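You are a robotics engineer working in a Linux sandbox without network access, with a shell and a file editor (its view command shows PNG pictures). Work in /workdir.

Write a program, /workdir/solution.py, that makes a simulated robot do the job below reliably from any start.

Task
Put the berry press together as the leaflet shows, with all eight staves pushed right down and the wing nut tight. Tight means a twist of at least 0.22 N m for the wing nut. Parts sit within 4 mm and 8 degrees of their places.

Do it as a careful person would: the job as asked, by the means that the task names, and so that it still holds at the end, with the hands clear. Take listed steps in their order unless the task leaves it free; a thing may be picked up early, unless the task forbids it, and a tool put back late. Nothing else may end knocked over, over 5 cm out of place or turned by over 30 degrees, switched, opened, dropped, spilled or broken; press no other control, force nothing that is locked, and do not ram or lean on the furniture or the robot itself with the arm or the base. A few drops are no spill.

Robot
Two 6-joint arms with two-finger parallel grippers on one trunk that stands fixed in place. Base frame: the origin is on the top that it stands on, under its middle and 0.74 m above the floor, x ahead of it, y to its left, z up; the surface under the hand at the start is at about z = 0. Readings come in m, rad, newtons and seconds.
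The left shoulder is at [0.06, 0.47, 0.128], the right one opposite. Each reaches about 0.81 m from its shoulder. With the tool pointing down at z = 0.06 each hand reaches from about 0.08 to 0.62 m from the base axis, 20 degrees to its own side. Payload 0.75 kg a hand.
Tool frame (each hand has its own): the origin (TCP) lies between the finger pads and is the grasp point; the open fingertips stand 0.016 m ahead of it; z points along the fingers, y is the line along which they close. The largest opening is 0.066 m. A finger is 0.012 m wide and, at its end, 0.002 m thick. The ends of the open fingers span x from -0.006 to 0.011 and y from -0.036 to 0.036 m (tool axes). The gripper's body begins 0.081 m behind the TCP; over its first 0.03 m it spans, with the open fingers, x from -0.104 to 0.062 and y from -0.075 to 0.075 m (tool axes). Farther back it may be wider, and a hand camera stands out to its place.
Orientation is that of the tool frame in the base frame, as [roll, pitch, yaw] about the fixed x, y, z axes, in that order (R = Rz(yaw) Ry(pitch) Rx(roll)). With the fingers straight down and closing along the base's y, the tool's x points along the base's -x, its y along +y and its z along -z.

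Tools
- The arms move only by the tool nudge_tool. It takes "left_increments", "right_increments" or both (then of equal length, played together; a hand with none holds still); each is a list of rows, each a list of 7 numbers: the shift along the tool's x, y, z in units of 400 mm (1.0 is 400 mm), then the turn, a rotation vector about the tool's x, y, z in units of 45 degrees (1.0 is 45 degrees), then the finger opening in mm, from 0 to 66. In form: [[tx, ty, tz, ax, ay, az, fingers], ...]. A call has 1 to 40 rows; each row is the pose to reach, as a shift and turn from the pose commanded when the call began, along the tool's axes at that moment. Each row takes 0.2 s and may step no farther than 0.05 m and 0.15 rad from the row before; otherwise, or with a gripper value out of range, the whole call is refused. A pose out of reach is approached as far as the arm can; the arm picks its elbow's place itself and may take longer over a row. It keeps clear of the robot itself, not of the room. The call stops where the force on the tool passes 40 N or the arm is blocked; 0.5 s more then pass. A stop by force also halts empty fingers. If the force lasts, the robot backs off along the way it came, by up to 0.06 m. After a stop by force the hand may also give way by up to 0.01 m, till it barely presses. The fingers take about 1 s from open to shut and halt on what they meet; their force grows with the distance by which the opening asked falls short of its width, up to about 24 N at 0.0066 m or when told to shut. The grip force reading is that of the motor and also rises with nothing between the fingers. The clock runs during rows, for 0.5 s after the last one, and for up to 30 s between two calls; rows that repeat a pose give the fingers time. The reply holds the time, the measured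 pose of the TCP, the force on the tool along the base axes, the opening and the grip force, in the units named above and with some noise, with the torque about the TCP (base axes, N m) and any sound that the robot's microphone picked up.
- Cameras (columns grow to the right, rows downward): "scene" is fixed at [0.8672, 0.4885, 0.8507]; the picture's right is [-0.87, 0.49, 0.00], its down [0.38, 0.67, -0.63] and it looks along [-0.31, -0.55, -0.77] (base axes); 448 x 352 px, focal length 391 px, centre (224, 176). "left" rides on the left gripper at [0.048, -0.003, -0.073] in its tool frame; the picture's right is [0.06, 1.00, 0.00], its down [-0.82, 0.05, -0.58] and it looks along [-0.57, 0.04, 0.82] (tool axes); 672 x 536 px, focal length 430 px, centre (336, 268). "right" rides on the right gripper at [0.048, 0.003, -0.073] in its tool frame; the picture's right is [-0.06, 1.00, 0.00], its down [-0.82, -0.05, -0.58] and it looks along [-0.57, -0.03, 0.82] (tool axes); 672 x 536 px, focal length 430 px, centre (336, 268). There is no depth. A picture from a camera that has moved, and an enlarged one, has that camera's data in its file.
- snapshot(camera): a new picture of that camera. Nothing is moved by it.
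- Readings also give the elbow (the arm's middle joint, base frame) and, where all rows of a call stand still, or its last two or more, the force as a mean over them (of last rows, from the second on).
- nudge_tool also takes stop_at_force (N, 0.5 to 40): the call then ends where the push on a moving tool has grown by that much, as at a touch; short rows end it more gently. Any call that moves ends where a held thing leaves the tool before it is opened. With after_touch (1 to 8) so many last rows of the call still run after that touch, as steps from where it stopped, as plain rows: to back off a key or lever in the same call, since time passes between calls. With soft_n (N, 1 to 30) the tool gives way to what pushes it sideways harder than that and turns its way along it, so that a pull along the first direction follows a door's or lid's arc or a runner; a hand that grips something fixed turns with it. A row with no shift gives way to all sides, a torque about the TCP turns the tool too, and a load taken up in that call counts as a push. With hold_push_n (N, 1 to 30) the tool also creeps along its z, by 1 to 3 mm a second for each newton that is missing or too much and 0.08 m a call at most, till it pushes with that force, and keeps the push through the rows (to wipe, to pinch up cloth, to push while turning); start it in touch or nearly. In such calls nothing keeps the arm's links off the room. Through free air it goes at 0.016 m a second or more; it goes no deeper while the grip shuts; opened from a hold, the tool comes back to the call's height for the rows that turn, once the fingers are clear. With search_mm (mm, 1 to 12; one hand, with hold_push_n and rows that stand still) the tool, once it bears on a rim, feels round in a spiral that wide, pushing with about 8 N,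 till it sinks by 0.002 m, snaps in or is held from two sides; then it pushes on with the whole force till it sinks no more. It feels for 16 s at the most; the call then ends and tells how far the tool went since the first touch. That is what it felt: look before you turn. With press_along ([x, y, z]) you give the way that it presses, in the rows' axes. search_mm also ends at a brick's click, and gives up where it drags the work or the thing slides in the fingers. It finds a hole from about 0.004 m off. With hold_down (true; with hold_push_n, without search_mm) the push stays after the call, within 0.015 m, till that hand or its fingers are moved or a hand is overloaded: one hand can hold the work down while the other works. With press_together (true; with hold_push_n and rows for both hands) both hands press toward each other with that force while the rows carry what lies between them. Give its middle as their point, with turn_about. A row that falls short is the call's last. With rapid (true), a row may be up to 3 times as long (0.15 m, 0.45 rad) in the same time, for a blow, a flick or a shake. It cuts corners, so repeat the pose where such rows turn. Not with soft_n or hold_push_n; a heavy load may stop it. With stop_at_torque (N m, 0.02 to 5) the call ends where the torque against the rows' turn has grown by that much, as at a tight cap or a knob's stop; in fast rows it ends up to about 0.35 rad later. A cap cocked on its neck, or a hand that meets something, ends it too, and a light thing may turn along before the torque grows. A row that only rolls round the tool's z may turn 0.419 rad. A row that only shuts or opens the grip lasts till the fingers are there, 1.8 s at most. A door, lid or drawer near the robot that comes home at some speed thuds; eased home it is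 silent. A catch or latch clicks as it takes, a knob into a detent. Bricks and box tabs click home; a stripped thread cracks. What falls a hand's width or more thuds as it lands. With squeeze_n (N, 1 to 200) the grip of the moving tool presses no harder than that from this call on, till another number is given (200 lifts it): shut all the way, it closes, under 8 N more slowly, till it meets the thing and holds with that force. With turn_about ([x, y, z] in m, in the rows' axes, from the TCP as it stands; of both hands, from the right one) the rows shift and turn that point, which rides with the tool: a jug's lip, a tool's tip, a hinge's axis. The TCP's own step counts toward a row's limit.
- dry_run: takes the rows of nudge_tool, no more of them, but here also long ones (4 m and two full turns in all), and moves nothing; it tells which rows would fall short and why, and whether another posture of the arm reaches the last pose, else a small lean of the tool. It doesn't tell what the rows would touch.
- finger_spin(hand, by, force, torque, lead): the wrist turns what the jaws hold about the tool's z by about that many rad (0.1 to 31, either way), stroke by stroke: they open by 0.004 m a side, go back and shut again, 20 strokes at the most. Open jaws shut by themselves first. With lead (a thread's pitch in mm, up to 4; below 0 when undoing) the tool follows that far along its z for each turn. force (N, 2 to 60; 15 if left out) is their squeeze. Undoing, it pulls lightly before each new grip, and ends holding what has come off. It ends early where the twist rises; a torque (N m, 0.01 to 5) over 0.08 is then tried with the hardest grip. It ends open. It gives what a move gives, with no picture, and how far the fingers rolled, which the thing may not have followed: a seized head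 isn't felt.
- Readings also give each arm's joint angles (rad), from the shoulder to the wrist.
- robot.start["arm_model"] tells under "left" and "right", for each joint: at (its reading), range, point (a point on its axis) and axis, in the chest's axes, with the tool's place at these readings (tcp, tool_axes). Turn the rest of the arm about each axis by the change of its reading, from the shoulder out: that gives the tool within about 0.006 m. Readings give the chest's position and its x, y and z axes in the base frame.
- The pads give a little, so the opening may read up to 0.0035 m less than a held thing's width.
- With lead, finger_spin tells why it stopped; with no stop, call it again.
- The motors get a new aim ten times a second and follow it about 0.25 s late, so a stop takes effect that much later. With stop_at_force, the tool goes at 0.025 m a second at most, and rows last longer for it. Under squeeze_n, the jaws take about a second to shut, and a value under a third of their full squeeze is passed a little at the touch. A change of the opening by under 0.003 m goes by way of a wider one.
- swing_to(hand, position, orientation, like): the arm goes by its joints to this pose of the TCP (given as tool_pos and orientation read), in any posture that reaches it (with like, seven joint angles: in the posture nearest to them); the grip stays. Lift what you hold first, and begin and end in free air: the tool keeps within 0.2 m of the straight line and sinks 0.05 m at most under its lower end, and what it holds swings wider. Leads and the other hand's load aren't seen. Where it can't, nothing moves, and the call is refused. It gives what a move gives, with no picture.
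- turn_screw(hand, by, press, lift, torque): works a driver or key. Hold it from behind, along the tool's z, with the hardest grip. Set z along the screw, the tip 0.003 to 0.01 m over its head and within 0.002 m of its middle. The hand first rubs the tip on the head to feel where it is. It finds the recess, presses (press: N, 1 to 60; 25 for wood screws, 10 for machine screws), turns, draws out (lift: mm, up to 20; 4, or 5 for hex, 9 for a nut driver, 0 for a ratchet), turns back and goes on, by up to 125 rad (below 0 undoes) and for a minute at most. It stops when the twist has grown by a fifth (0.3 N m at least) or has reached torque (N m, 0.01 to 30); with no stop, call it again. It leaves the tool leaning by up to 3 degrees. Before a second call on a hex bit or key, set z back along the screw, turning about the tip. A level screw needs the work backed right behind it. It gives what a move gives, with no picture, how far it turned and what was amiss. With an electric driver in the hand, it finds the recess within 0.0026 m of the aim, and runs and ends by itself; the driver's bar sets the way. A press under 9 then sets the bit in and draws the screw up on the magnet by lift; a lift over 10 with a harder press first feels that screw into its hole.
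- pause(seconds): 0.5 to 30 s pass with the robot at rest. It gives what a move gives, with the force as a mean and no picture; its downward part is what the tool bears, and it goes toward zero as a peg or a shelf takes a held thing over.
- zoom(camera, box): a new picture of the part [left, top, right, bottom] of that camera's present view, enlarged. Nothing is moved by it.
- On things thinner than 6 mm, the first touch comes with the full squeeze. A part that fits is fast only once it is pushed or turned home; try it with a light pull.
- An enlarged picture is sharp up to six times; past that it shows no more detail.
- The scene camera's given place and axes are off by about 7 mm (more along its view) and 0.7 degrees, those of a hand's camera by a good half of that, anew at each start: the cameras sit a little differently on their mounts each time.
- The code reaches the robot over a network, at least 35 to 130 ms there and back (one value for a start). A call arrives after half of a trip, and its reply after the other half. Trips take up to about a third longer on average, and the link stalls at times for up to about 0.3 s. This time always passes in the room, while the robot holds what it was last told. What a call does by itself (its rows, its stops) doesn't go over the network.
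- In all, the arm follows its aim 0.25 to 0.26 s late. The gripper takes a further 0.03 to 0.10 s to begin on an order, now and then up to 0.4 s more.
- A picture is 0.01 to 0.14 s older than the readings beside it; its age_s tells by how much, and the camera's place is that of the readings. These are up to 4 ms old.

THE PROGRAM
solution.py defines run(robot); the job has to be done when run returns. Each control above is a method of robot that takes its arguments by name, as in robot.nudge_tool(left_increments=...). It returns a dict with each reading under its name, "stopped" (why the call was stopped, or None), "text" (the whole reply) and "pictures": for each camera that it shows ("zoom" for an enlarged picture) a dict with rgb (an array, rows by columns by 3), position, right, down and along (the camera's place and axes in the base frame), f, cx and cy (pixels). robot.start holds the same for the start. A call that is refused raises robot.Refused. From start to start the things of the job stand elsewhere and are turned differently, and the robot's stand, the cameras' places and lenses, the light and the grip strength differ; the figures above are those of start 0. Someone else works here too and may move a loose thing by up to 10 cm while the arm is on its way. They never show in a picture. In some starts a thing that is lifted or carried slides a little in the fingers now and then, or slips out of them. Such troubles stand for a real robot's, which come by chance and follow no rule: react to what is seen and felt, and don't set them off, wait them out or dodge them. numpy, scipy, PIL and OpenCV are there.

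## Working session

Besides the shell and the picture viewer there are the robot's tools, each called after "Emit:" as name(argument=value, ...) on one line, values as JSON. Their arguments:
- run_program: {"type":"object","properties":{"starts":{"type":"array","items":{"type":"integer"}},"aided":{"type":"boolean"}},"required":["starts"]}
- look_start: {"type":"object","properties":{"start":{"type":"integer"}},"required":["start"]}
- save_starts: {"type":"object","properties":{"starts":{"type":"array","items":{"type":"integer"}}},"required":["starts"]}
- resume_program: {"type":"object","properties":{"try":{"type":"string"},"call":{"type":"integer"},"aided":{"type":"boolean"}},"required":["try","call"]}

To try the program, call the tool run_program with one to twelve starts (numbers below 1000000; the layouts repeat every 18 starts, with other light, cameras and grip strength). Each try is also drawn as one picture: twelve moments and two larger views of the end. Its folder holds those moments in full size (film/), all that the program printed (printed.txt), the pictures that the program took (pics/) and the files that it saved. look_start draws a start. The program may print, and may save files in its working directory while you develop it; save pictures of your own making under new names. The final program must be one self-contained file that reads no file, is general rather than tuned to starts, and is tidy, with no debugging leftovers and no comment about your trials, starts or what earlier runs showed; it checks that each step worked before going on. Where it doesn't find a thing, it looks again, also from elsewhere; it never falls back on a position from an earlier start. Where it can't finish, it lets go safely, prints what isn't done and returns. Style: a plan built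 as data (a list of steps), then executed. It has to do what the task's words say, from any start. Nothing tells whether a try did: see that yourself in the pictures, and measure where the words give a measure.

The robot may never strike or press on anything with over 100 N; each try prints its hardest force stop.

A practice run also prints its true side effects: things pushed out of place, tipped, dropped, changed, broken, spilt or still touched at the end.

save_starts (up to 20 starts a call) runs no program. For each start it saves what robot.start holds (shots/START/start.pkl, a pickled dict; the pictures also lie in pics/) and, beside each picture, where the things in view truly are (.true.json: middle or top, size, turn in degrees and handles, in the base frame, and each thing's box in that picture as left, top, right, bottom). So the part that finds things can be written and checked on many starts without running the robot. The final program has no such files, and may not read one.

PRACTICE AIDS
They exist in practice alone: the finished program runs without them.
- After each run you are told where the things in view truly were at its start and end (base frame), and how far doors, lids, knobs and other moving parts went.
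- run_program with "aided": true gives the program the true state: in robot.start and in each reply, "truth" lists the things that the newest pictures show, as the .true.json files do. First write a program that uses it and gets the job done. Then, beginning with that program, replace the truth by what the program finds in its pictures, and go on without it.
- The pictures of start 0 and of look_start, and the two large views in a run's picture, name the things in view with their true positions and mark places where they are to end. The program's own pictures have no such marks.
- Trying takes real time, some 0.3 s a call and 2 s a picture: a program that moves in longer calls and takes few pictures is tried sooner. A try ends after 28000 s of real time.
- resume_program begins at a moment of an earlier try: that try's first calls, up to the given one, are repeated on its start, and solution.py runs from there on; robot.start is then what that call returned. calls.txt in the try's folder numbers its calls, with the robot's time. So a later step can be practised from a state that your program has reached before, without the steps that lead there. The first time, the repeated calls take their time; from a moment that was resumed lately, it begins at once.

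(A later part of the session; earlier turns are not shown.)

```bash
cd /workdir; ls src my runs | head -100; wc -l src/*; cat my/lg.sh; cat my/build.sh
```

```text
my:
__pycache__
a.png
b.png
b1.png
build.sh
cad.py
cal.pkl
cams.pkl
ck.py
conf.json
dev.py
dg.py
e1.py
e2.py
e20.py
e21.py
e22.py
e23.py
e24.py
e25.py
e26.py
e3.py
e4.py
e5.py
e6.py
ed.py
ent.py
kin.py
lay.py
leaf.png
lg.sh
m1.txt
m2.txt
mock.py
mont.py
scenes0.png
scenes1.png
slips.py
sv.py
t1.py
t10.py
t11.py
t12.py
t13.py
t14.py
t15.py
t16.py
t17.py
t18.py
t19.py
t2.py
t20.py
t21.py
t22.py
t23.py
t24.py
t25.py
t26.py
t27.py
t28.py
t29.py
t3.py
t30.py
t4.py
t5.py
t6.py
t7.py
t8.py
t9.py
tail.py
top.py
vis.py
x1.py

runs:
002_start1
003_start17
004_start17
005_start12
006_start12
007_start12
007_start15
008_start12
009_start0
009_start1
009_start2
009_start3
009_start4
009_start5
009_start6
009_start7
009_start8
010_start10
010_start11
010_start12
010_start13
010_start14
010_start15
010_start16
   124 src/a_geometry.py
   119 src/b_shapes.py
   209 src/c_parts.py
   237 src/d_vision.py
    95 src/e_belief.py
   208 src/f_finding.py
   279 src/g_arm.py
   240 src/h_world.py
   201 src/i_grasps.py
   225 src/j_handling.py
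   755 src/k_assembly.py
    50 src/l_plan.py
  2742 total
#!/bin/bash
# lg.sh RUN FROMSTEP [grep -v pattern]
awk "/==== step $2 /{p=1} p" /workdir/runs/$1/log.txt | grep -v "took\|n0 \|${3:-ZZZ}" | sed 's/ dq \[[^]]*\]//; s/ sd \[[^]]*\]//; s/  */ /g; s/^\[[0-9]* [0-9]*\]//; s/\[ /[/g; s/ \]/]/g' | cut -c1-${W:-170}
#!/bin/bash
cd /workdir; cat src/*.py > solution.py
if [ "$1" != final ]; then cat my/tail.py >> solution.py; echo "$1" > my/conf.json; fi
OMP_NUM_THREADS=1 python3 -c "exec(open('solution.py').read())"
```

```bash
cd /workdir; cat src/k_*.py
```

```text
# ---------------------------------------------------------------- putting the press together

WORKING_REACH = 0.475
ROLL_END = 2.8
TIGHT = 0.33                  # N m as read, which includes the wrist's friction
MOST_SLANT = {CAGE: 4 * DEG, TUBE: 4 * DEG, NUT: 4 * DEG, PLATE: 31 * DEG, BLOCK: 31 * DEG, COLLAR: 31 * DEG}


@dataclass(eq=False)
class Seat:
    """Where a part belongs: a pose in the frame of the pan or the cage."""
    kind: Kind
    base: Kind
    local: np.ndarray
    entry: float              # how high above its seat it meets the mouth that it has to go into or over
    thing: Thing = None
    hold: tuple = None        # the tool's pose in the part's frame as it was let go, and the pinch
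    twist: float = 0.0        # the most that the part has borne there


def on_spindle(kind, bottom, yaw=0.0):
    return Seat(kind, PAN, shift(z=bottom + kind.height(UPRIGHT)) @ turn(EZ, yaw), SPINDLE_TOP - bottom)


def in_slot(number):
    return Seat(STAVE, CAGE, turn(EZ, number * np.pi / 4) @ shift(SLOT_RADIUS, 0, 10 * MM), 60 * MM)


def to_segment(points, a, b):
    """How far points lie from the way from a to b, seen from above."""
    points, way = (points - a)[..., :2], (b - a)[:2]
    return np.linalg.norm(points - np.clip(points @ way / (way @ way + 1e-9), 0, 1)[..., None] * way, axis=-1)


class Assembly(Handling):
    def __init__(self, robot):
        super().__init__(robot)
        self.pan, self.cage = self.all(PAN)[0], self.all(CAGE)[0]
        self.helper, self.builder = self.arms
        self.site = self.meeting = None

    def loose(self, kind=None):
        return [t for t in self.things if not t.fitted and t is not self.pan and kind in (None, t.kind)]

    def survey(self):
        """Finds the parts, and learns how each hand truly stands."""
        self.find_board()
        for arm in self.arms:
            self.rest(arm)
        self.discover(self.mosaic(self.cells()), self.scene, self.cells(), self.things)
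        staves = [t.position for t in self.all(STAVE) if t.found]
        if not staves or not self.pan.found:
            self.search([self.pan, self.all(STAVE)[0]])
            staves = [t.position for t in self.all(STAVE) if t.found]
        self.helper, self.builder = sorted(self.arms, key=lambda arm: norm(arm.shoulder - np.mean(staves, 0)))
        for arm, place in ((self.helper, np.mean(staves, 0)), (self.builder, self.pan.position + 0.1 * self.builder.side * EY)):
            view = self.inspect(arm, place * [1, 1, 0], landmarks=5)
            if view:
                self.discover(view, arm.camera, self.cells(place, 0.2), self.things)
            self.rest(arm)
        self.search(self.things)

    # ---- room to work

    def standing(self, thing):
        """What a hand has to mind as it gets a thing, the arms aside."""
        return self.obstacles(thing, *self.arms)

    def hinders(self, kind, points, site):
        """Whether a thing with these points would be in the way of the pan, or of a hand beside the press."""
        start, spout = self.pan.position, self.pan.pose[:3, :3] @ [0, -0.09, 0]
        for offset, radius, height in ((0 * spout, PAN_RADIUS + 10 * MM, 0), (spout, 35 * MM, 32 * MM)):
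            way = to_segment(points, start + offset, site + offset)
            nearing = way < to_segment(points, start + offset, start + offset) - 2 * MM
            if ((way < radius) & nearing & (points[:, 2] > height)).any():
                return True
        return kind is not CAGE and norm((points.mean(0) - site)[:2]) < 0.15

    def is_gettable(self, thing, obstacles, arms=None):
        return any(next(free_grasps(arm, thing, obstacles, lambda g: release_pose(thing.kind, g.held) is not None, 24), None)
                   for arm in arms or self.arms)

    def choose_site(self):
        """A place on the board where the builder reaches all round the press, and what must be moved beforehand."""
        options, leaflet = [], Obstacles([(LEAFLET, self.leaflet)], self.board.pose)
        for x, y in itertools.product(np.arange(-0.09, 0.091, 0.015), np.arange(-0.33, 0.331, 0.015)):
            site = apply(self.board.pose, [x, y, BOARD_TOP])
            if 0.36 < norm((site - self.builder.shoulder)[:2]) < WORKING_REACH:
                blockers = [t for t in self.loose() if self.hinders(t.kind, apply(t.pose, t.shape.corners), site)]
                cramped = sum(not self.works_at(self.builder, site + [*p, 0.07], leaflet) for p in circle(0.06, 6))
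                cost = 0.5 * norm(site - self.pan.position) + 0.12 * len(blockers) + 1.5 * max(0, 0.22 - abs(site[1]))
                options.append((cost + 0.5 * cramped, site, blockers))
        late = [t for t in self.loose() if t.kind not in (STAVE, CAGE) and self.is_gettable(t, leaflet)]
        choices, is_movable = [], functools.cache(lambda thing: self.is_gettable(thing, self.standing(thing)))
        for _, self.site, blockers in sorted(options, key=lambda option: option[0])[:80:3]:
            if all(self.free_spots(thing, self.builder) for thing in blockers):
                later = Obstacles([(PRESS, shift(*self.site)), (LEAFLET, self.leaflet)], self.board.pose)
                blockers += [t for t in late if t not in blockers and not self.is_gettable(t, later)]
                movable = list(filter(is_movable, blockers))
                choices.append((len(blockers) - len(movable), self.site, movable))
                if len(movable) == len(blockers):
                    break
        if not choices:
            raise Trouble("there is no room to work in")
        _, self.site, movable = min(choices, key=lambda choice: choice[0])
        return sorted(movable, key=lambda thing: -thing.shape.radius)

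    def works_at(self, arm, spot, obstacles):
        """Whether an arm has the reach and the room to point straight down at a spot."""
        T = pose(spot + 0.03 * EZ, turn(EZ, heading_of(spot - arm.shoulder)) @ pose(axes=DOWN))
        joints = [arm.joints_for(moved(T, rise * EZ), 0.1) for rise in (0, STAND_OFF)]
        return all(q is not None for q in joints) and obstacles.gap(arm.bodies(joints[0])[3:]) > 12 * MM

    def free_spots(self, thing, taker):
        """Level places [(cost, point)] with room round them; the best are where the taker reaches from straight above."""
        radius = {CAGE: 66 * MM, TUBE: 13 * MM}.get(thing.kind, thing.shape.radius)
        grid = np.array([[x, y, 0] for x in np.arange(-0.42, 0.14, 0.015) for y in np.arange(-0.54, 0.55, 0.015)])
        spots = apply(self.board.pose, grid[np.abs(grid[:, 1]) + radius < 0.575])
        reaches = np.linalg.norm((spots - taker.shoulder)[:, :2], axis=1)
        outside, obstacles = beyond_board(self.board.pose, spots), self.standing(thing)
        others = obstacles.points
        gaps = KDTree(others[:, :2]).query(spots[:, :2])[0] - radius
        tall = KDTree(others[others[:, 2] > 0.08, :2]).query(spots[:, :2])[0]
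        usable = (reaches > 0.17 + radius) & (gaps > 18 * MM) & ((outside > radius + 0.01) | (outside < -0.5 * radius - 0.012))
        to_site = np.linalg.norm(spots - self.site, axis=1)
        costs = (0.5 * np.linalg.norm(spots - thing.position, axis=1) + 0.3 * to_site + 4 * np.maximum(0, 0.055 - gaps)
                 + 3 * np.maximum(0, 0.13 - tall) + 3 * np.maximum(0, 0.33 - reaches) + 2 * np.maximum(0, reaches - 0.54)
                 + sum(0.5 * (np.linalg.norm((spots - p)[:, :2], axis=1) < 0.04) for p in thing.left_at))
        ring = np.c_[circle(radius + 6 * MM, 12), np.full(12, 0.05)]
        free = [k for k in np.argsort(costs) if usable[k] and not self.hinders(thing.kind, spots[k] + ring, self.site)]
        for rank, k in enumerate(free):
            if rank > 150 or not self.works_at(taker, spots[k], obstacles):
                costs[k] += 0.2 + 1.5 * to_site[k]
        return [(costs[k], spots[k] + EZ * self.level(spots[k])) for k in sorted(free, key=lambda k: costs[k])]

    def table_plan(self, arm, thing, held, width, spots, suits=lambda goal: True):
        """The best (cost, pose) in which an arm that holds a thing like this can let go of it at one of the spots."""
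        way, obstacles, near = release_pose(thing.kind, held), self.standing(thing), []
        if way is None:
            return None
        reach = 0.6 + HAND * norm((way @ held)[:2, 2])
        way = moved(way, self.fallen_flat(thing.kind, way)[:3, 3] * [-1, -1, 0])
        for cost, p in spots:
            if len(near) < 14 and norm((p - arm.shoulder)[:2]) < reach - 0.025 and all(norm(p - n) > 25 * MM for _, n in near):
                near.append((cost, p))

        def fits(goal, bodies):
            return (obstacles.gap(bodies) > 9 * MM and obstacles.gap([(thing.shape, goal)]) > 12 * MM
                    and obstacles.height(bodies) > 0 and arm.joints_for(goal @ held @ shift(z=-STAND_OFF), 0.05) is not None
                    and not self.hinders(thing.kind, apply(goal, thing.shape.corners), self.site) and suits(goal))

        goals = [(3 * cost, shift(*p + EZ * (thing.kind.height(way) + 3 * MM)) @ turn(EZ, yaw) @ way)
                 for cost, p in near for yaw in np.arange(24) * 15 * DEG]
        return best_goal(arm, held, width + 14 * MM, goals, (0, 0.042), fits)

    def set_aside(self, arm, taker):
        """Puts what an arm holds on the table so that the taker can get at it, if need be by way of the taker's hand."""
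        thing, checks = arm.held, itertools.count()

        def suits(goal):
            there = SimpleNamespace(kind=thing.kind, shape=thing.shape, pose=self.fallen_flat(thing.kind, goal))
            return next(checks) < 12 and self.is_gettable(there, self.standing(thing), [taker])

        task = arm, thing, inv(thing.local), arm.hold.width, self.free_spots(thing, taker)
        plan = self.table_plan(*task, suits)
        if plan is None and arm is self.helper and taker is self.builder and not taker.held and self.hand_over():
            self.rest(arm)
            return self.set_aside(taker, taker)
        plan = plan or self.table_plan(*task)
        if plan is None:
            raise Trouble(f"there is no place to put the {thing.kind.name} down")
        self.put_down(arm, plan[1])

    def empty_hands(self, arms):
        for arm in arms:
            if arm.held:
                self.set_aside(arm, self.builder)

    def relay(self, thing, taker):
        """Moves a thing towards where the taker gets it from straight above, the right way up and out of the way."""
        spots, options = self.free_spots(thing, taker), []
        for arm in self.arms:
            tried = set()

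            def style(grasp):
                return round(slant(thing.kind, grasp.held) / (15 * DEG)), grasp.held[2, 0] > 0

            for grasp in free_grasps(arm, thing, self.standing(thing),
                                     lambda g: style(g) not in tried and release_pose(thing.kind, g.held) is not None):
                tried.add(style(grasp))
                plan = self.table_plan(arm, thing, grasp.held, grasp.pinch.width, spots)
                if plan:
                    on_its_side = abs(plan[1][2, :3] @ thing.kind.rests[0][2, :3]) < 0.5
                    options.append((plan[0] + 0.5 * grasp.cost + 3 * on_its_side, arm, grasp))
        if not options:
            return self.push(thing)
        _, arm, grasp = min(options, key=lambda option: option[0])
        self.make_way(arm)
        self.pick(arm, thing, grasp)
        self.set_aside(arm, taker)

    def pushing_poses(self, arm, thing, path, obstacles):
        """Poses that lead the shut fingertips down and along a path beside a thing, as upright as can be; or None."""
        outward, own = heading_of(path[0] - arm.shoulder), Obstacles([thing.body], None)
        points = np.c_[np.array(path)[:, :2], np.full(len(path), self.level(np.array(path), -8 * MM).max() + 3 * MM)]
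        points = np.vstack([points[0] + HOVER * EZ, points])
        for pitch, swing in itertools.product(np.arange(10, 65, 3) * DEG, np.array([0, 12, -12, 24, -24]) * DEG):
            tool = turn(EZ, outward + swing) @ turn(EY, -pitch) @ pose(axes=DOWN) @ shift(-PAD_MIDDLE, 0, -FINGER_TIP)
            poses = [moved(tool, point + 6 * MM * np.sin(pitch) * EZ) for point in points]
            joints = list(itertools.takewhile(lambda q: q is not None, (arm.joints_for(T, 0.02) for T in poses)))
            if (len(joints) == len(poses) and own.gap(hand_bodies(poses[1], 0)) > 3 * MM
                    and all(self.clearance(arm, q, obstacles, 0) > 2 * MM for q in joints[1::3])):
                return poses
        return None

    def push_plan(self, thing):
        """The arm and the stroke that best bring a thing to where it can be taken hold of."""
        obstacles, options = self.standing(thing), []
        outside = max(beyond_board(self.board.pose, thing.position), -thing.shape.radius) + 8 * MM
        strokes = [(path, poses[-1], slanted) for path, poses, slanted in pushes(thing.kind, thing.pose)
                   if beyond_board(self.board.pose, poses[-1][:3, 3]) < outside
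                   and all(obstacles.gap([(thing.shape, T)]) > 3 * MM and obstacles.height([(thing.shape, T)]) > -3 * MM
                           for T in poses[4::3])]
        for arm in self.arms:
            ranked = sorted((stretch(arm, thing.kind, end) + 0.01 * abs(slanted), k) for k, (path, end, slanted) in enumerate(strokes)
                            if norm(path[1] - arm.shoulder) < 0.79)[:100]
            tried = ((cost, self.pushing_poses(arm, thing, strokes[k][0], obstacles), strokes[k][1]) for cost, k in ranked)
            for cost, poses, end in itertools.islice((plan for plan in tried if plan[1]), 6):
                there = SimpleNamespace(kind=thing.kind, shape=thing.shape, pose=end)
                options.append((cost - self.is_gettable(there, obstacles), arm, poses, end))
        if not options:
            raise Trouble(f"neither hand can get at the {thing.kind.name}")
        return min(options, key=lambda option: option[0])[1:]

    def push(self, thing):
        """Slides a thing that no hand can take hold of along with the shut fingertips."""
        arm, poses, end = self.push_plan(thing)
        start = thing.position
        self.make_way(arm)
        arm.opening = 30 * MM
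        vantages = [poses[0] @ shift(z=-back) for back in (0.04, 0.02, 0)]
        self.travel(arm, next(vantage for vantage in vantages if arm.joints_for(vantage, 0.01) is not None))
        if not self.sight(arm, thing) or norm(thing.position - start) > 8 * MM:
            raise Trouble(f"the {thing.kind.name} is not where it was")
        arm.set_opening(0)
        poses = [moved(T, (thing.position - start) * [1, 1, 0]) for T in poses]
        goals = [q for a, b in itertools.pairwise(poses) for q in arm.line(a, b, 4 * MM)]
        self.travel(arm, poses[0])
        arm.follow(goals, free=False)
        self.withdraw(arm, HOVER * EZ - 0.04 * poses[0][:3, 2], HOVER * EZ)
        thing.put(end, spread_of(np.array([6, 6, 1]) * MM, np.array([1, 1, 12]) * DEG))
< truncated lines 254-447 >
...0.4, group=[t for t in parts if t is mark or t.parent is mark is self.cage])
                    for mark in marks])

    def poses_aside(self, arm, distance):
        """Free poses that lie so far beside the tool, and a little above it."""
        obstacles = self.obstacles(arm, arm.held)
        sides = [moved(arm.pose_at(arm.goal), np.r_[offset, 20 * MM]) for offset in circle(distance, 8)]
        return [T for T in sides if arm.joints_for(T, 0.05) is not None and self.clearance(arm, arm.must_reach(T), obstacles) > 10 * MM]

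    def peer(self, arm):
        """Looks at the press from the side on which the held part hides the least of it, and comes back."""
        here, sides, view = arm.pose_at(arm.goal), self.poses_aside(arm, 75 * MM), arm.snapshot()
        marks = [t.body for t in (self.pan, self.cage) if t.fitted or t is self.pan]

        def shown(T):
            view.camera = T @ arm.camera.local
            hand = hand_bodies(T, arm.width) + [(arm.held.shape, T @ arm.held.local)]
            return sum(len(visible_edges(view, *mark, hand + marks)[0]) for mark in marks)

        if not sides:
            return False
        self.travel(arm, max(sides, key=shown))
        if not self.see_press(arm.snapshot(), arm.camera):
            return False
        self.travel(arm, here)
        return True

    def look_aside(self, arm):
        """Looks at the held part away from the cage, whose edges may pass for its own."""
        sides = self.poses_aside(arm, 50 * MM)
        if sides:
            self.travel(arm, max(sides, key=lambda T: norm(T[:3, 3] - self.pan.position)))
            self.make_out(arm.snapshot(), arm, 3 * DEG)

    def above(self, seat, local, rise):
        """The pose of the builder's tool that has the held part so high above its seat."""
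        return moved(self.base_of(seat).pose @ local @ inv(self.builder.held.local), rise * EZ)

    def line_up(self, seat, local, rise):
        """Brings the held part to hover straight above its seat."""
        arm, thing = self.builder, self.builder.held
        for _ in range(3):
            view = arm.snapshot()
            self.make_out(view, arm, (0.5 if seat.kind is STAVE else 2) * DEG)
            if not self.see_press(view, arm.camera) and not self.peer(arm):
                self.rest(arm)
                self.pan.found = False
                raise Trouble("the press is not where it was")
            T = self.above(seat, local, rise)
            foot = apply(inv(arm.pose), thing.position - EZ * thing.kind.height(UPRIGHT))
            miss = arm.miss(T, foot, EZ)
            arm.settle(T, -EZ, foot, 0.8 * MM)
            if miss < 4 * MM:
                return

    def lower(self, distance, pace):
        arm = self.builder
        goals = arm.onward(-distance * EZ, pace)
        arm.follow(goals + goals[-1:], free=False)

    def rise_of(self, seat, thing):
        return thing.position[2] - (self.base_of(seat).pose @ seat.local)[2, 3]

    def stir(self, seat, rise, widths):
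        """Leads the hand round in ever wider circles while it presses on, until the held part has sunk below a rise."""
        arm, thing = self.builder, self.builder.held
        middle, last = arm.pose_at(arm.goal), 0
        for width in widths:
            if self.rise_of(seat, thing) < rise:
                break
            ring = np.c_[circle(1, 9), np.zeros(9)] * np.linspace((last + width) / 2, width, 9)[:, None] * MM
            arm.follow([arm.must_reach(moved(middle, offset)) for offset in ring], free=False)
            last = width
        if last:
            arm.follow([arm.must_reach(middle)] * 2, free=False)
        return self.rise_of(seat, thing) < rise

    def push_home(self, seat, local, drop, attempt):
        """Lowers the lined-up part into its mouth and on down; False if it catches or jams."""
        thing, is_stave = self.builder.held, seat.kind is STAVE
        self.lower(self.rise_of(seat, thing) - seat.entry + 9 * MM, 3 * MM)
        if seat.kind is NUT:
            return self.start_thread(seat)
        if not self.stir(seat, seat.entry - 4.5 * MM, (3, 4.5, 6, 7.5)[:1 + attempt // 2 if is_stave else 4]):
            return False
        if is_stave:
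            self.lower(11 * MM, 5.5 * MM)
            if self.rise_of(seat, thing) > seat.entry - 13 * MM:
                return False
        self.lower(self.rise_of(seat, thing) - drop + 4 * MM, 7 * MM)
        self.stir(seat, drop + 2.5 * MM, (3, 5))
        beside = norm((thing.position - (self.base_of(seat).pose @ local)[:3, 3])[:2])
        return self.rise_of(seat, thing) < drop + 9 * MM and beside < 7 * MM

    def insert(self, seat, local, drop):
        """Gets the held part to its seat; whenever it catches, it is drawn out, looked at afresh and lined up anew."""
        arm, thing = self.builder, self.builder.held
        for attempt in range(5):
            self.line_up(seat, local, seat.entry + 6 * MM)
            if self.push_home(seat, local, drop, attempt):
                return
            self.withdraw(arm, (self.above(seat, local, seat.entry + 15 * MM) - arm.pose_at(arm.goal))[2, 3] * EZ)
            if seat.kind is STAVE:
                self.look_aside(arm)
                self.travel(arm, self.above(seat, local, seat.entry + 13 * MM))
        raise Trouble(f"the {thing.kind.name} does not go in")

    def take_back(self, seat):
        """Takes hold again of a part that is not well seated, and draws it out."""
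        arm, thing, (held, spot) = self.builder, seat.thing, seat.hold
        arm.opening = spot.width + 9 * MM
        self.travel(arm, thing.pose @ held @ shift(z=-0.6 * STAND_OFF), (thing.pose @ held)[:3, 2])
        self.see(arm.snapshot(), arm.camera, thing)
        self.close_in(arm, thing.pose @ held)
        self.shut_on(arm, thing, spot)
        seat.thing, thing.fitted = None, False
        self.withdraw(arm, (seat.entry + 18 * MM - self.rise_of(seat, thing)) * EZ)

    def fit_part(self, seat):
        arm = self.builder
        self.find_press()
        if self.is_seated(seat):
            return
        if seat.thing:
            self.take_back(seat)
        if not arm.held:
            self.fetch_stave() if seat.kind is STAVE else self.fetch(seat)
        thing, base = arm.held, self.base_of(seat)
        plan = self.seat_plan(seat, thing, inv(thing.local), arm.hold.width)
        if plan is None:
            self.set_aside(arm, self.helper if seat.kind is STAVE else arm)
            raise Trouble(f"the {thing.kind.name} cannot be fitted as it is held")
        local, drop = plan
        if seat.kind is NUT:
            local = local @ turn(EZ, ROLL_END - arm.side * arm.must_reach(self.above(seat, local, seat.entry))[5])
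        if seat.kind is CAGE and norm((thing.position - base.position)[:2]) > 15 * MM:
            self.travel(arm, self.above(seat, local, SPINDLE_TOP - PAN_FLOOR + 12 * MM))
            arm.follow(arm.line(arm.pose_at(arm.goal), self.above(seat, local, seat.entry + 20 * MM), 15 * MM))
        elif seat.kind is not CAGE:
            self.travel(arm, self.above(seat, local, seat.entry + 13 * MM))
        seat.hold = inv(thing.local), arm.hold
        try:
            self.insert(seat, local, drop)
            seat.hold = inv(thing.local), arm.hold
            self.let_go(arm, 7 * MM if seat.kind is not NUT else 14 * MM, base)
        except Slip as slip:
            print(f"{slip} above its seat")
        seat.thing, thing.fitted, thing.found = thing, True, True
        doubt = spread_of(np.array([1.2, 1.2, 1]) * MM, np.array([1.5, 1.5, 3]) * DEG)
        thing.put(thing.pose if seat.kind is NUT else base.pose @ local, doubt, base)
        self.withdraw(arm, EZ * max(0.045, SPINDLE_TOP + 0.045 - arm.position[2] if seat.kind is not STAVE else 0))

    def find_press(self):
        """Finds the pan anew, with all that is in it, if it was not where it should be."""
        if self.pan.found:
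            return
        parts = [t for t in self.things if t.fitted]
        try:
            for part in parts:
                part.found = False
            self.search([self.pan])
        finally:
            for part in parts:
                part.found = True
        if not parts and norm((self.pan.position - self.site)[:2]) > 30 * MM:
            self.bring_pan()

    def misfit(self, seat):
        """How far a fitted part is beside and above its place, and how far it is tilted and turned in all."""
        off = inv(seat.local) @ seat.thing.local
        turned = min(norm(rotvec(off @ like)) for like in seat.kind.likes(120))
        return norm(off[:2, 3]), off[2, 3], angle_between(off[:3, 2] * np.sign(off[2, 2]), EZ), turned

    def sits_well(self, seat):
        beside, above, tilt, turned = self.misfit(seat)
        if seat.kind is NUT:
            return beside < 3 * MM and above < seat.entry - 2 * MM and tilt < 5 * DEG
        return beside < 3.6 * MM and above < 2.5 * MM and turned < 6.5 * DEG and (seat.kind is not CAGE or tilt < 2 * DEG)

    def is_seated(self, seat):
        """Looks at a fitted part, from elsewhere too if need be; one that is not to be seen there counts as lost."""
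        arm, thing, is_there = self.builder, seat.thing, False
        if thing is None:
            return False
        slips = [spread_of(np.array([1, 1, 2]) * MM * size, np.array([1.5, 1.5, 3]) * DEG * size) for size in (1.5, 4)]
        slips.append(spread_of(np.array([2 * MM, 2 * MM, seat.entry / 2]), 3 * DEG))
        for again in (False, True):
            view = self.inspect(arm, thing.position) if again else arm.snapshot()
            if view:
                self.see_press(view, arm.camera, [thing])
            if view and self.see(view, arm.camera, thing, 0.45, slips):
                is_there = True
                if self.sits_well(seat):
                    return True
        if not is_there:
            seat.thing, thing.fitted, thing.found = None, False, False
            thing.attach(None)
        return False

    # ---- the wing nut

    def twist(self, angle, pace=0.125, **options):
        """Turns the held nut clockwise about its own axis; returns whether the twist rose."""
        arm = self.builder
        start = arm.pose_at(arm.goal)
        axis = apply(start, arm.held.local[:3, 3])
        angles = np.linspace(0, angle, 2 + int(abs(angle) / pace))[1:]
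        goals = [arm.must_reach(shift(*axis) @ turn(EZ, -a) @ shift(*-axis) @ start) for a in angles]
        return arm.follow(goals + goals[-1:], free=False, **options)["stopped"]

    def roll_left(self):
        return ROLL_END + self.builder.side * self.builder.goal[5]

    def start_thread(self, seat):
        """Gives the nut its first turn on the spindle's end; returns whether it has sunk over it."""
        arm = self.builder
        self.twist(self.roll_left(), stop_at_torque=0.25)
        self.see_held(arm.snapshot(), arm)
        return self.rise_of(seat, arm.held) < seat.entry - 3 * MM

    def grip_nut(self, nut):
        """Turns the open hand back as far as it can, and takes the nut by its body, between the wings."""
        arm = self.builder
        centre = apply(nut.pose, NUT_BODY.centre)
        grips = []
        for yaw in np.r_[-24:25:6, 156:205:6] * DEG:
            across = rot(EZ * (heading_of(nut.pose[:, 1]) + yaw)) @ EX
            T = shift(*centre - NUT_BODY.centre) @ tool_at(NUT_BODY, -EZ, across)
            q = arm.joints_for(T)
            if q is not None and abs(q[5]) < ROLL_END:
                grips.append((-arm.side * q[5] + 0.01 * abs(wrap(yaw, np.pi)), T, q))
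        if not grips:
            raise Trouble("the wing nut is out of reach")
        _, T, q = min(grips, key=lambda grip: grip[0])
        arm.opening = NUT_BODY.width + 14 * MM
        if norm((arm.position - T[:3, 3])[:2]) < 12 * MM and arm.in_step:
            arm.roll_to(q[5])
        else:
            self.travel(arm, moved(T, 40 * MM * EZ))
        self.close_in(arm, T)
        self.shut_on(arm, nut, replace(NUT_BODY, across=nut.pose[:3, :3].T @ T[:3, 1]))

    def release_nut(self, seat):
        arm, nut = self.builder, seat.thing
        stands = pose([*self.pan.position[:2], nut.position[2]], turn(EZ, heading_of(nut.pose[:, 0])))
        arm.held = None
        arm.set_opening(NUT_BODY.width + 14 * MM)
        nut.put(stands, spread_of(np.array([0.3, 0.3, 1]) * MM, np.array([0.5, 0.5, 4]) * DEG), self.pan)
        self.withdraw(arm, 42 * MM * EZ)
        view = arm.snapshot()
        self.see_press(view, arm.camera, [nut])
        self.see(view, arm.camera, nut, 0.4, [spread_of(np.array([0, 0, size]) * MM, np.array([0, 0, 8 * size]) * DEG) for size in (1, 4)])

    def snug(self, seat):
        """Adds to the twist by small steps until it is ample, or the wrist turns on without it."""
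        arm = self.builder
        start = arm.q[5]
        for _ in range(12):
            self.twist(0.022)
            seat.twist = max(seat.twist, arm.wrench[5])
            if seat.twist > 1.2 * TIGHT or abs(arm.q[5] - start) > 0.15:
                break
        arm.relax()

    def screw_down(self, seat):
        """Runs the nut down stroke by stroke, slowly as it nears the collar, and tightens it."""
        arm, nut = self.builder, seat.thing
        if arm.held:
            self.release_nut(seat)
        for _ in range(20):
            if self.is_tight(seat):
                return
            pace = 0.05 if self.rise_of(seat, nut) < 2.8 * MM else 0.125
            self.grip_nut(nut)
            with suppress(Slip):
                self.lower(2 * MM, 2 * MM)
                if self.twist(self.roll_left(), pace, stop_at_torque=0.2) and self.rise_of(seat, nut) < 4 * MM:
                    self.snug(seat)
            self.release_nut(seat)
        raise Trouble("it does not come tight")

    def is_tight(self, seat):
        return seat.twist > TIGHT and self.rise_of(seat, seat.thing) < 3 * MM

    # ---- troubles, and the end

    def recover(self):
        """Notes what has left the fingers, takes empty hands out of the way, and looks at the table again."""
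        for arm in self.arms:
            with suppress(Trouble):
                arm.set_opening(arm.opening)
            with suppress(Trouble):
                if not arm.held:
                    arm.set_opening(max(arm.opening, 12 * MM))
                    self.rest(arm)
        self.take_stock()

    def stand_back(self):
        """Lets go of whatever is still in the fingers, where it is safe, and folds both arms away."""
        for arm in self.arms:
            if arm.held and arm.held.fitted:
                self.let_go(arm, 14 * MM, self.pan)
                self.withdraw(arm, 45 * MM * EZ)
        self.empty_hands(self.arms)
        for arm in (self.builder, self.helper):
            self.rest(arm)

    def hands_are_clear(self):
        return all(not arm.held and self.clearance(arm, arm.q, self.obstacles(arm)) > 5 * MM for arm in self.arms)
```

```bash
cd /workdir; sed -n 252,450p src/k_*.py
```

```text
        self.withdraw(arm, HOVER * EZ - 0.04 * poses[0][:3, 2], HOVER * EZ)
        thing.put(end, spread_of(np.array([6, 6, 1]) * MM, np.array([1, 1, 12]) * DEG))
        arm.set_opening(30 * MM)
        self.sight(arm, thing)

    def towing_poses(self, arm, end, heading):
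        """Poses that point one way and hold the spindle while the pan slides to an end; None if there are none."""
        obstacles, poses, last = self.standing(self.pan), [], 0
        for place in np.linspace(self.pan.position, end, 8):
            for pitch in sorted(np.arange(20, 80, 2) * DEG, key=lambda pitch: abs(pitch - last)):
                axes = turn(EZ, heading) @ turn(EY, -pitch) @ pose(axes=DOWN)
                T = shift(*place) @ tool_at(SPINDLE, axes[:3, 2], axes[:3, 1])
                q = arm.joints_for(T, 0.08)
                if q is not None and abs(q[3]) < 1.7 and obstacles.gap(arm.bodies(q, 45 * MM)) > 9 * MM:
                    break
            else:
                return None
            poses.append(T)
            last = pitch
        return poses

    def tow(self, arm, poses):
        """Slides the pan along by its spindle."""
        pan, start = self.pan, self.pan.position
        self.make_way(arm)
        arm.opening = 45 * MM
        self.travel(arm, poses[0] @ shift(z=-STAND_OFF), poses[0][:3, 2])
        if not self.sight(arm, pan) or norm(pan.position - start) > 20 * MM:
            raise Trouble("the pan is not where it was")
        self.close_in(arm, moved(poses[0], pan.position - start))
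        arm.set_opening(0)
        if arm.width < 6 * MM:
            raise Trouble("the fingers missed the spindle")
        grip = apply(inv(arm.pose), pan.position + SPINDLE.centre)
        goals = [q for a, b in itertools.pairwise([arm.pose_at(arm.goal), *poses[1:]]) for q in arm.line(a, b)]
        for _ in range(4):
            arm.follow(goals + goals[-1:], free=False)
            short = (poses[-1][:3, 3] - arm.position) * [1, 1, 0]
            if not 10 * MM < norm(short) < 60 * MM or arm.joints_for(moved(arm.pose_at(arm.goal), short)) is None:
                break
            goals = arm.onward(0.8 * short)
        arm.relax()
        stands = pose([*apply(arm.pose, grip)[:2], BOARD_TOP], pan.pose)
        arm.set_opening(45 * MM)
        self.withdraw(arm, -0.07 * arm.pose[:3, 2])
        pan.put(stands, spread_of(np.array([4, 4, 0.3]) * MM, np.array([0.3, 0.3, 15]) * DEG))
        self.rest(arm)
        pan.found = False
        self.search([pan])

    def bring_pan(self):
        """Clears the way and slides the pan to the site; where the builder cannot get at it, the helper brings it nearer."""
        self.empty_hands(self.arms)
        self.search(self.things)
        for thing in self.choose_site():
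            self.search([thing])
            self.relay(thing, self.builder)
        if self.pan_is_near():
            return
        start, swings = self.pan.position, np.array([-8, 0, *range(10, 81, 10)]) * DEG
        for arm, share in [(self.builder, 1)] + [(self.helper, share) for share in (0.6, 0.45, 0.3, 0.15)]:
            for heading in heading_of(start - arm.shoulder) - arm.side * swings:
                poses = self.towing_poses(arm, start + share * (self.site - start), heading)
                if poses:
                    return self.tow(arm, poses)
        raise Trouble("the pan is out of reach")

    def pan_is_near(self):
        return self.pan.found and norm((self.pan.position - self.site)[:2]) < 20 * MM

    # ---- getting a part into the builder's hand

    def base_of(self, seat):
        return self.all(seat.base)[0]

    def seat_plan(self, seat, thing, held, width):
        """The best of the seat's equal poses for a thing held like this, and how far above it the hand must let go."""
        base, obstacles = self.base_of(seat).pose, self.standing(thing)
        top = SPINDLE_TOP - PAN_FLOOR + 5 * MM if seat.kind is CAGE else seat.entry
        for drop in np.array({TUBE: (0, 4, 8, 12), CAGE: (0, 4, 8, 12), NUT: (6,)}.get(seat.kind, (0,))) * MM:
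            goals = [(0, moved(base @ seat.local @ like, drop * EZ)) for like in seat.kind.likes()]
            goals = [(cost, goal) for cost, goal in goals if (goal @ held)[2, 2] < (-0.985 if seat.kind is NUT else -0.7)]
            plan = best_goal(self.builder, held, width + 7 * MM, goals, (0, top + 25 * MM - drop),
                             lambda _, bodies: obstacles.gap(bodies) > 1.2 * MM)
            if plan:
                return inv(base) @ moved(plan[1], -drop * EZ), drop
        return None

    def direct_grasp(self, seat, thing):
        upright = free_grasps(self.builder, thing, self.standing(thing), lambda g: slant(thing.kind, g.held) < MOST_SLANT[thing.kind])
        return next((g for g in itertools.islice(upright, 30) if self.seat_plan(seat, thing, g.held, g.pinch.width)), None)

    def fetch(self, seat):
        """Gets a part for the seat into the builder's hand, by way of the table if it must."""
        self.empty_hands([self.helper])
        self.search(self.loose(seat.kind))
        thing = min(self.loose(seat.kind), key=lambda t: norm(t.position - self.builder.shoulder))
        for _ in range(5):
            self.search([thing])
            grasp = self.direct_grasp(seat, thing)
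            if grasp:
                self.make_way(self.builder)
                return self.pick(self.builder, thing, grasp)
            self.relay(thing, self.builder)
        raise Trouble(f"the {thing.kind.name} cannot be taken the right way")

    def make_out(self, view, arm, swing=2 * DEG):
        """Learns how the held thing lies in the fingers; if that is not to be seen, the thing goes back on the table."""
        thing = arm.held
        if not self.see_held(view, arm, swing) and not self.see_held(arm.snapshot(), arm):
            self.set_aside(arm, self.helper if thing.kind is STAVE else self.builder)
            raise Trouble(f"the {thing.kind.name} was not to be made out in the fingers")

    def meeting_poses(self, held, taken):
        """Poses for a thing between the hands, with the builder's tool slanting down to it from its own side."""
        across = -self.builder.side
        side = unit(cross(held[:3, 2], taken[:3, 2]))
        for heading, tilt in itertools.product(np.array([45, 65, 85]) * DEG, np.array([40, 50]) * DEG):
            along = np.array([np.cos(heading) * np.sin(tilt), across * np.sin(heading) * np.sin(tilt), -np.cos(tilt)])
            level = unit(cross(along, EZ))
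            axes = np.c_[along, level, cross(along, level)] @ np.array([taken[:3, 2], side, cross(taken[:3, 2], side)])
            for roll in (0, 0.35, -0.35, np.pi, np.pi + 0.35, np.pi - 0.35):
                turned = rot(along * roll) @ axes
                if turned[2] @ held[:3, 2] < -0.4:
                    for x, y, z in itertools.product(np.arange(0.38, 0.59, 0.04), np.arange(-0.12, 0.13, 0.04), (0.12, 0.16, 0.2)):
                        yield pose([x, across * y, z], turned)

    def meeting_plan(self, thing, held, width):
        """Where the helper can hold a thing out, and the builder's pose and pinch on it; the last place used is liked best."""
        room, ways = self.standing(thing), ways_to_take(thing.kind, held, width)
        for batch in (ways[:2], ways[2:10:2], ways[10:60:8]):
            options = []
            for spot, taken in batch:
                for T in self.meeting_poses(held, taken):
                    joints = [self.helper.joints_for(T @ held, 0.15)]
                    joints += [self.builder.joints_for(T @ taken @ shift(z=-back), 0.15) for back in (0, STAND_OFF) if joints[0] is not None]
                    if all(q is not None for q in joints):
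                        strain = sum(0.4 * abs(q[3]) + 3 * max(0, 0.55 - q[4]) + 0.1 * abs(q[5]) + 3 * max(0, 0.8 - q[2]) for q in joints)
                        familiar = 0 if self.meeting is None else 5 * norm(T[:3, 3] - self.meeting)
                        options.append((strain + 5 * T[2, 3] + familiar, T, taken, spot, joints))
            for _, T, taken, spot, joints in sorted(options, key=lambda option: option[0])[:400]:
                postures = [arm.bodies(q, 40 * MM) for arm, q in zip((self.helper, self.builder, self.builder), joints)]
                if all(min(room.gap(bodies), room.height(bodies)) > 22 * MM for bodies in postures):
                    return T, taken, spot
        return None

    def hand_over(self):
        """The helper holds out what it has, and the builder takes it; False if the two hands cannot meet on it."""
        giver, taker, thing = self.helper, self.builder, self.helper.held
        plan = self.meeting_plan(thing, inv(thing.local), giver.hold.width)
        if plan is None:
            return False
        T, taken, spot = plan
        self.meeting = T[:3, 3]
        self.travel(giver, T @ inv(thing.local))
        self.make_out(self.look(giver, landmarks=0), giver)
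        taker.opening = spot.width + 18 * MM
        self.travel(taker, thing.pose @ taken @ shift(z=-STAND_OFF), (thing.pose @ taken)[:3, 2])
        if not self.see(taker.snapshot(), taker.camera, thing, 0.42, [spread_of(2 * MM, 4 * DEG)]):
            self.withdraw(taker, -STAND_OFF * taker.pose[:3, 2])
            raise Trouble(f"the {taker.name} hand does not see the {thing.kind.name} that is held out")
        self.close_in(taker, thing.pose @ taken)
        self.shut_on(taker, thing, spot)
        giver.held = None
        giver.set_opening(giver.hold.width + 18 * MM)
        self.withdraw(giver, -0.06 * giver.pose[:3, 2])
        self.see_held(taker.snapshot(), taker)
        return True

    def fetch_stave(self):
        """The helper picks a stave up and holds it out, and the builder takes it by its end."""
        giver = self.helper
        if not giver.held:
            if not any(t.found for t in self.loose(STAVE)):
                self.search(self.loose(STAVE)[:1])
            stave = min((t for t in self.loose(STAVE) if t.found), key=lambda t: norm(t.position - giver.shoulder))
            grasps = free_grasps(giver, stave, self.standing(stave), lambda g: g.held[2, 0] * g.pinch.centre[2] < 0)
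            grasp = next((g for g in itertools.islice(grasps, 6) if self.meeting_plan(stave, g.held, g.pinch.width)), None)
            if grasp is None:
                self.relay(stave, giver)
                raise Trouble("a stave had to be moved first")
            self.pick(giver, stave, grasp)
        if not self.hand_over():
            self.set_aside(giver, giver)
            raise Trouble("the stave cannot be handed over as it is held")

    # ---- fitting a part

    def see_press(self, view, camera, without=()):
        """Learns where the press stands, from its pan, its cage and the topmost of the parts on its spindle."""
        parts = [t for t in self.things if (t.fitted or t is self.pan) and t not in without]
        marks = [t for t in parts if t.kind in (PAN, CAGE)]
        marks += sorted((t for t in parts if t.kind not in (PAN, CAGE, STAVE)), key=lambda t: t.position[2])[-2:]
        slips = [spread_of(np.array([size, size, 0]) * MM, np.array([0, 0, size]) * DEG) for size in (1.5, 7)]
        self.see(view, camera, self.pan, 0.36, slips, parts, learn=False)
        return any([self.see(view, camera, mark, 0.4, group=[t for t in parts if t is mark or t.parent is mark is self.cage])
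                    for mark in marks])

    def poses_aside(self, arm, distance):
```

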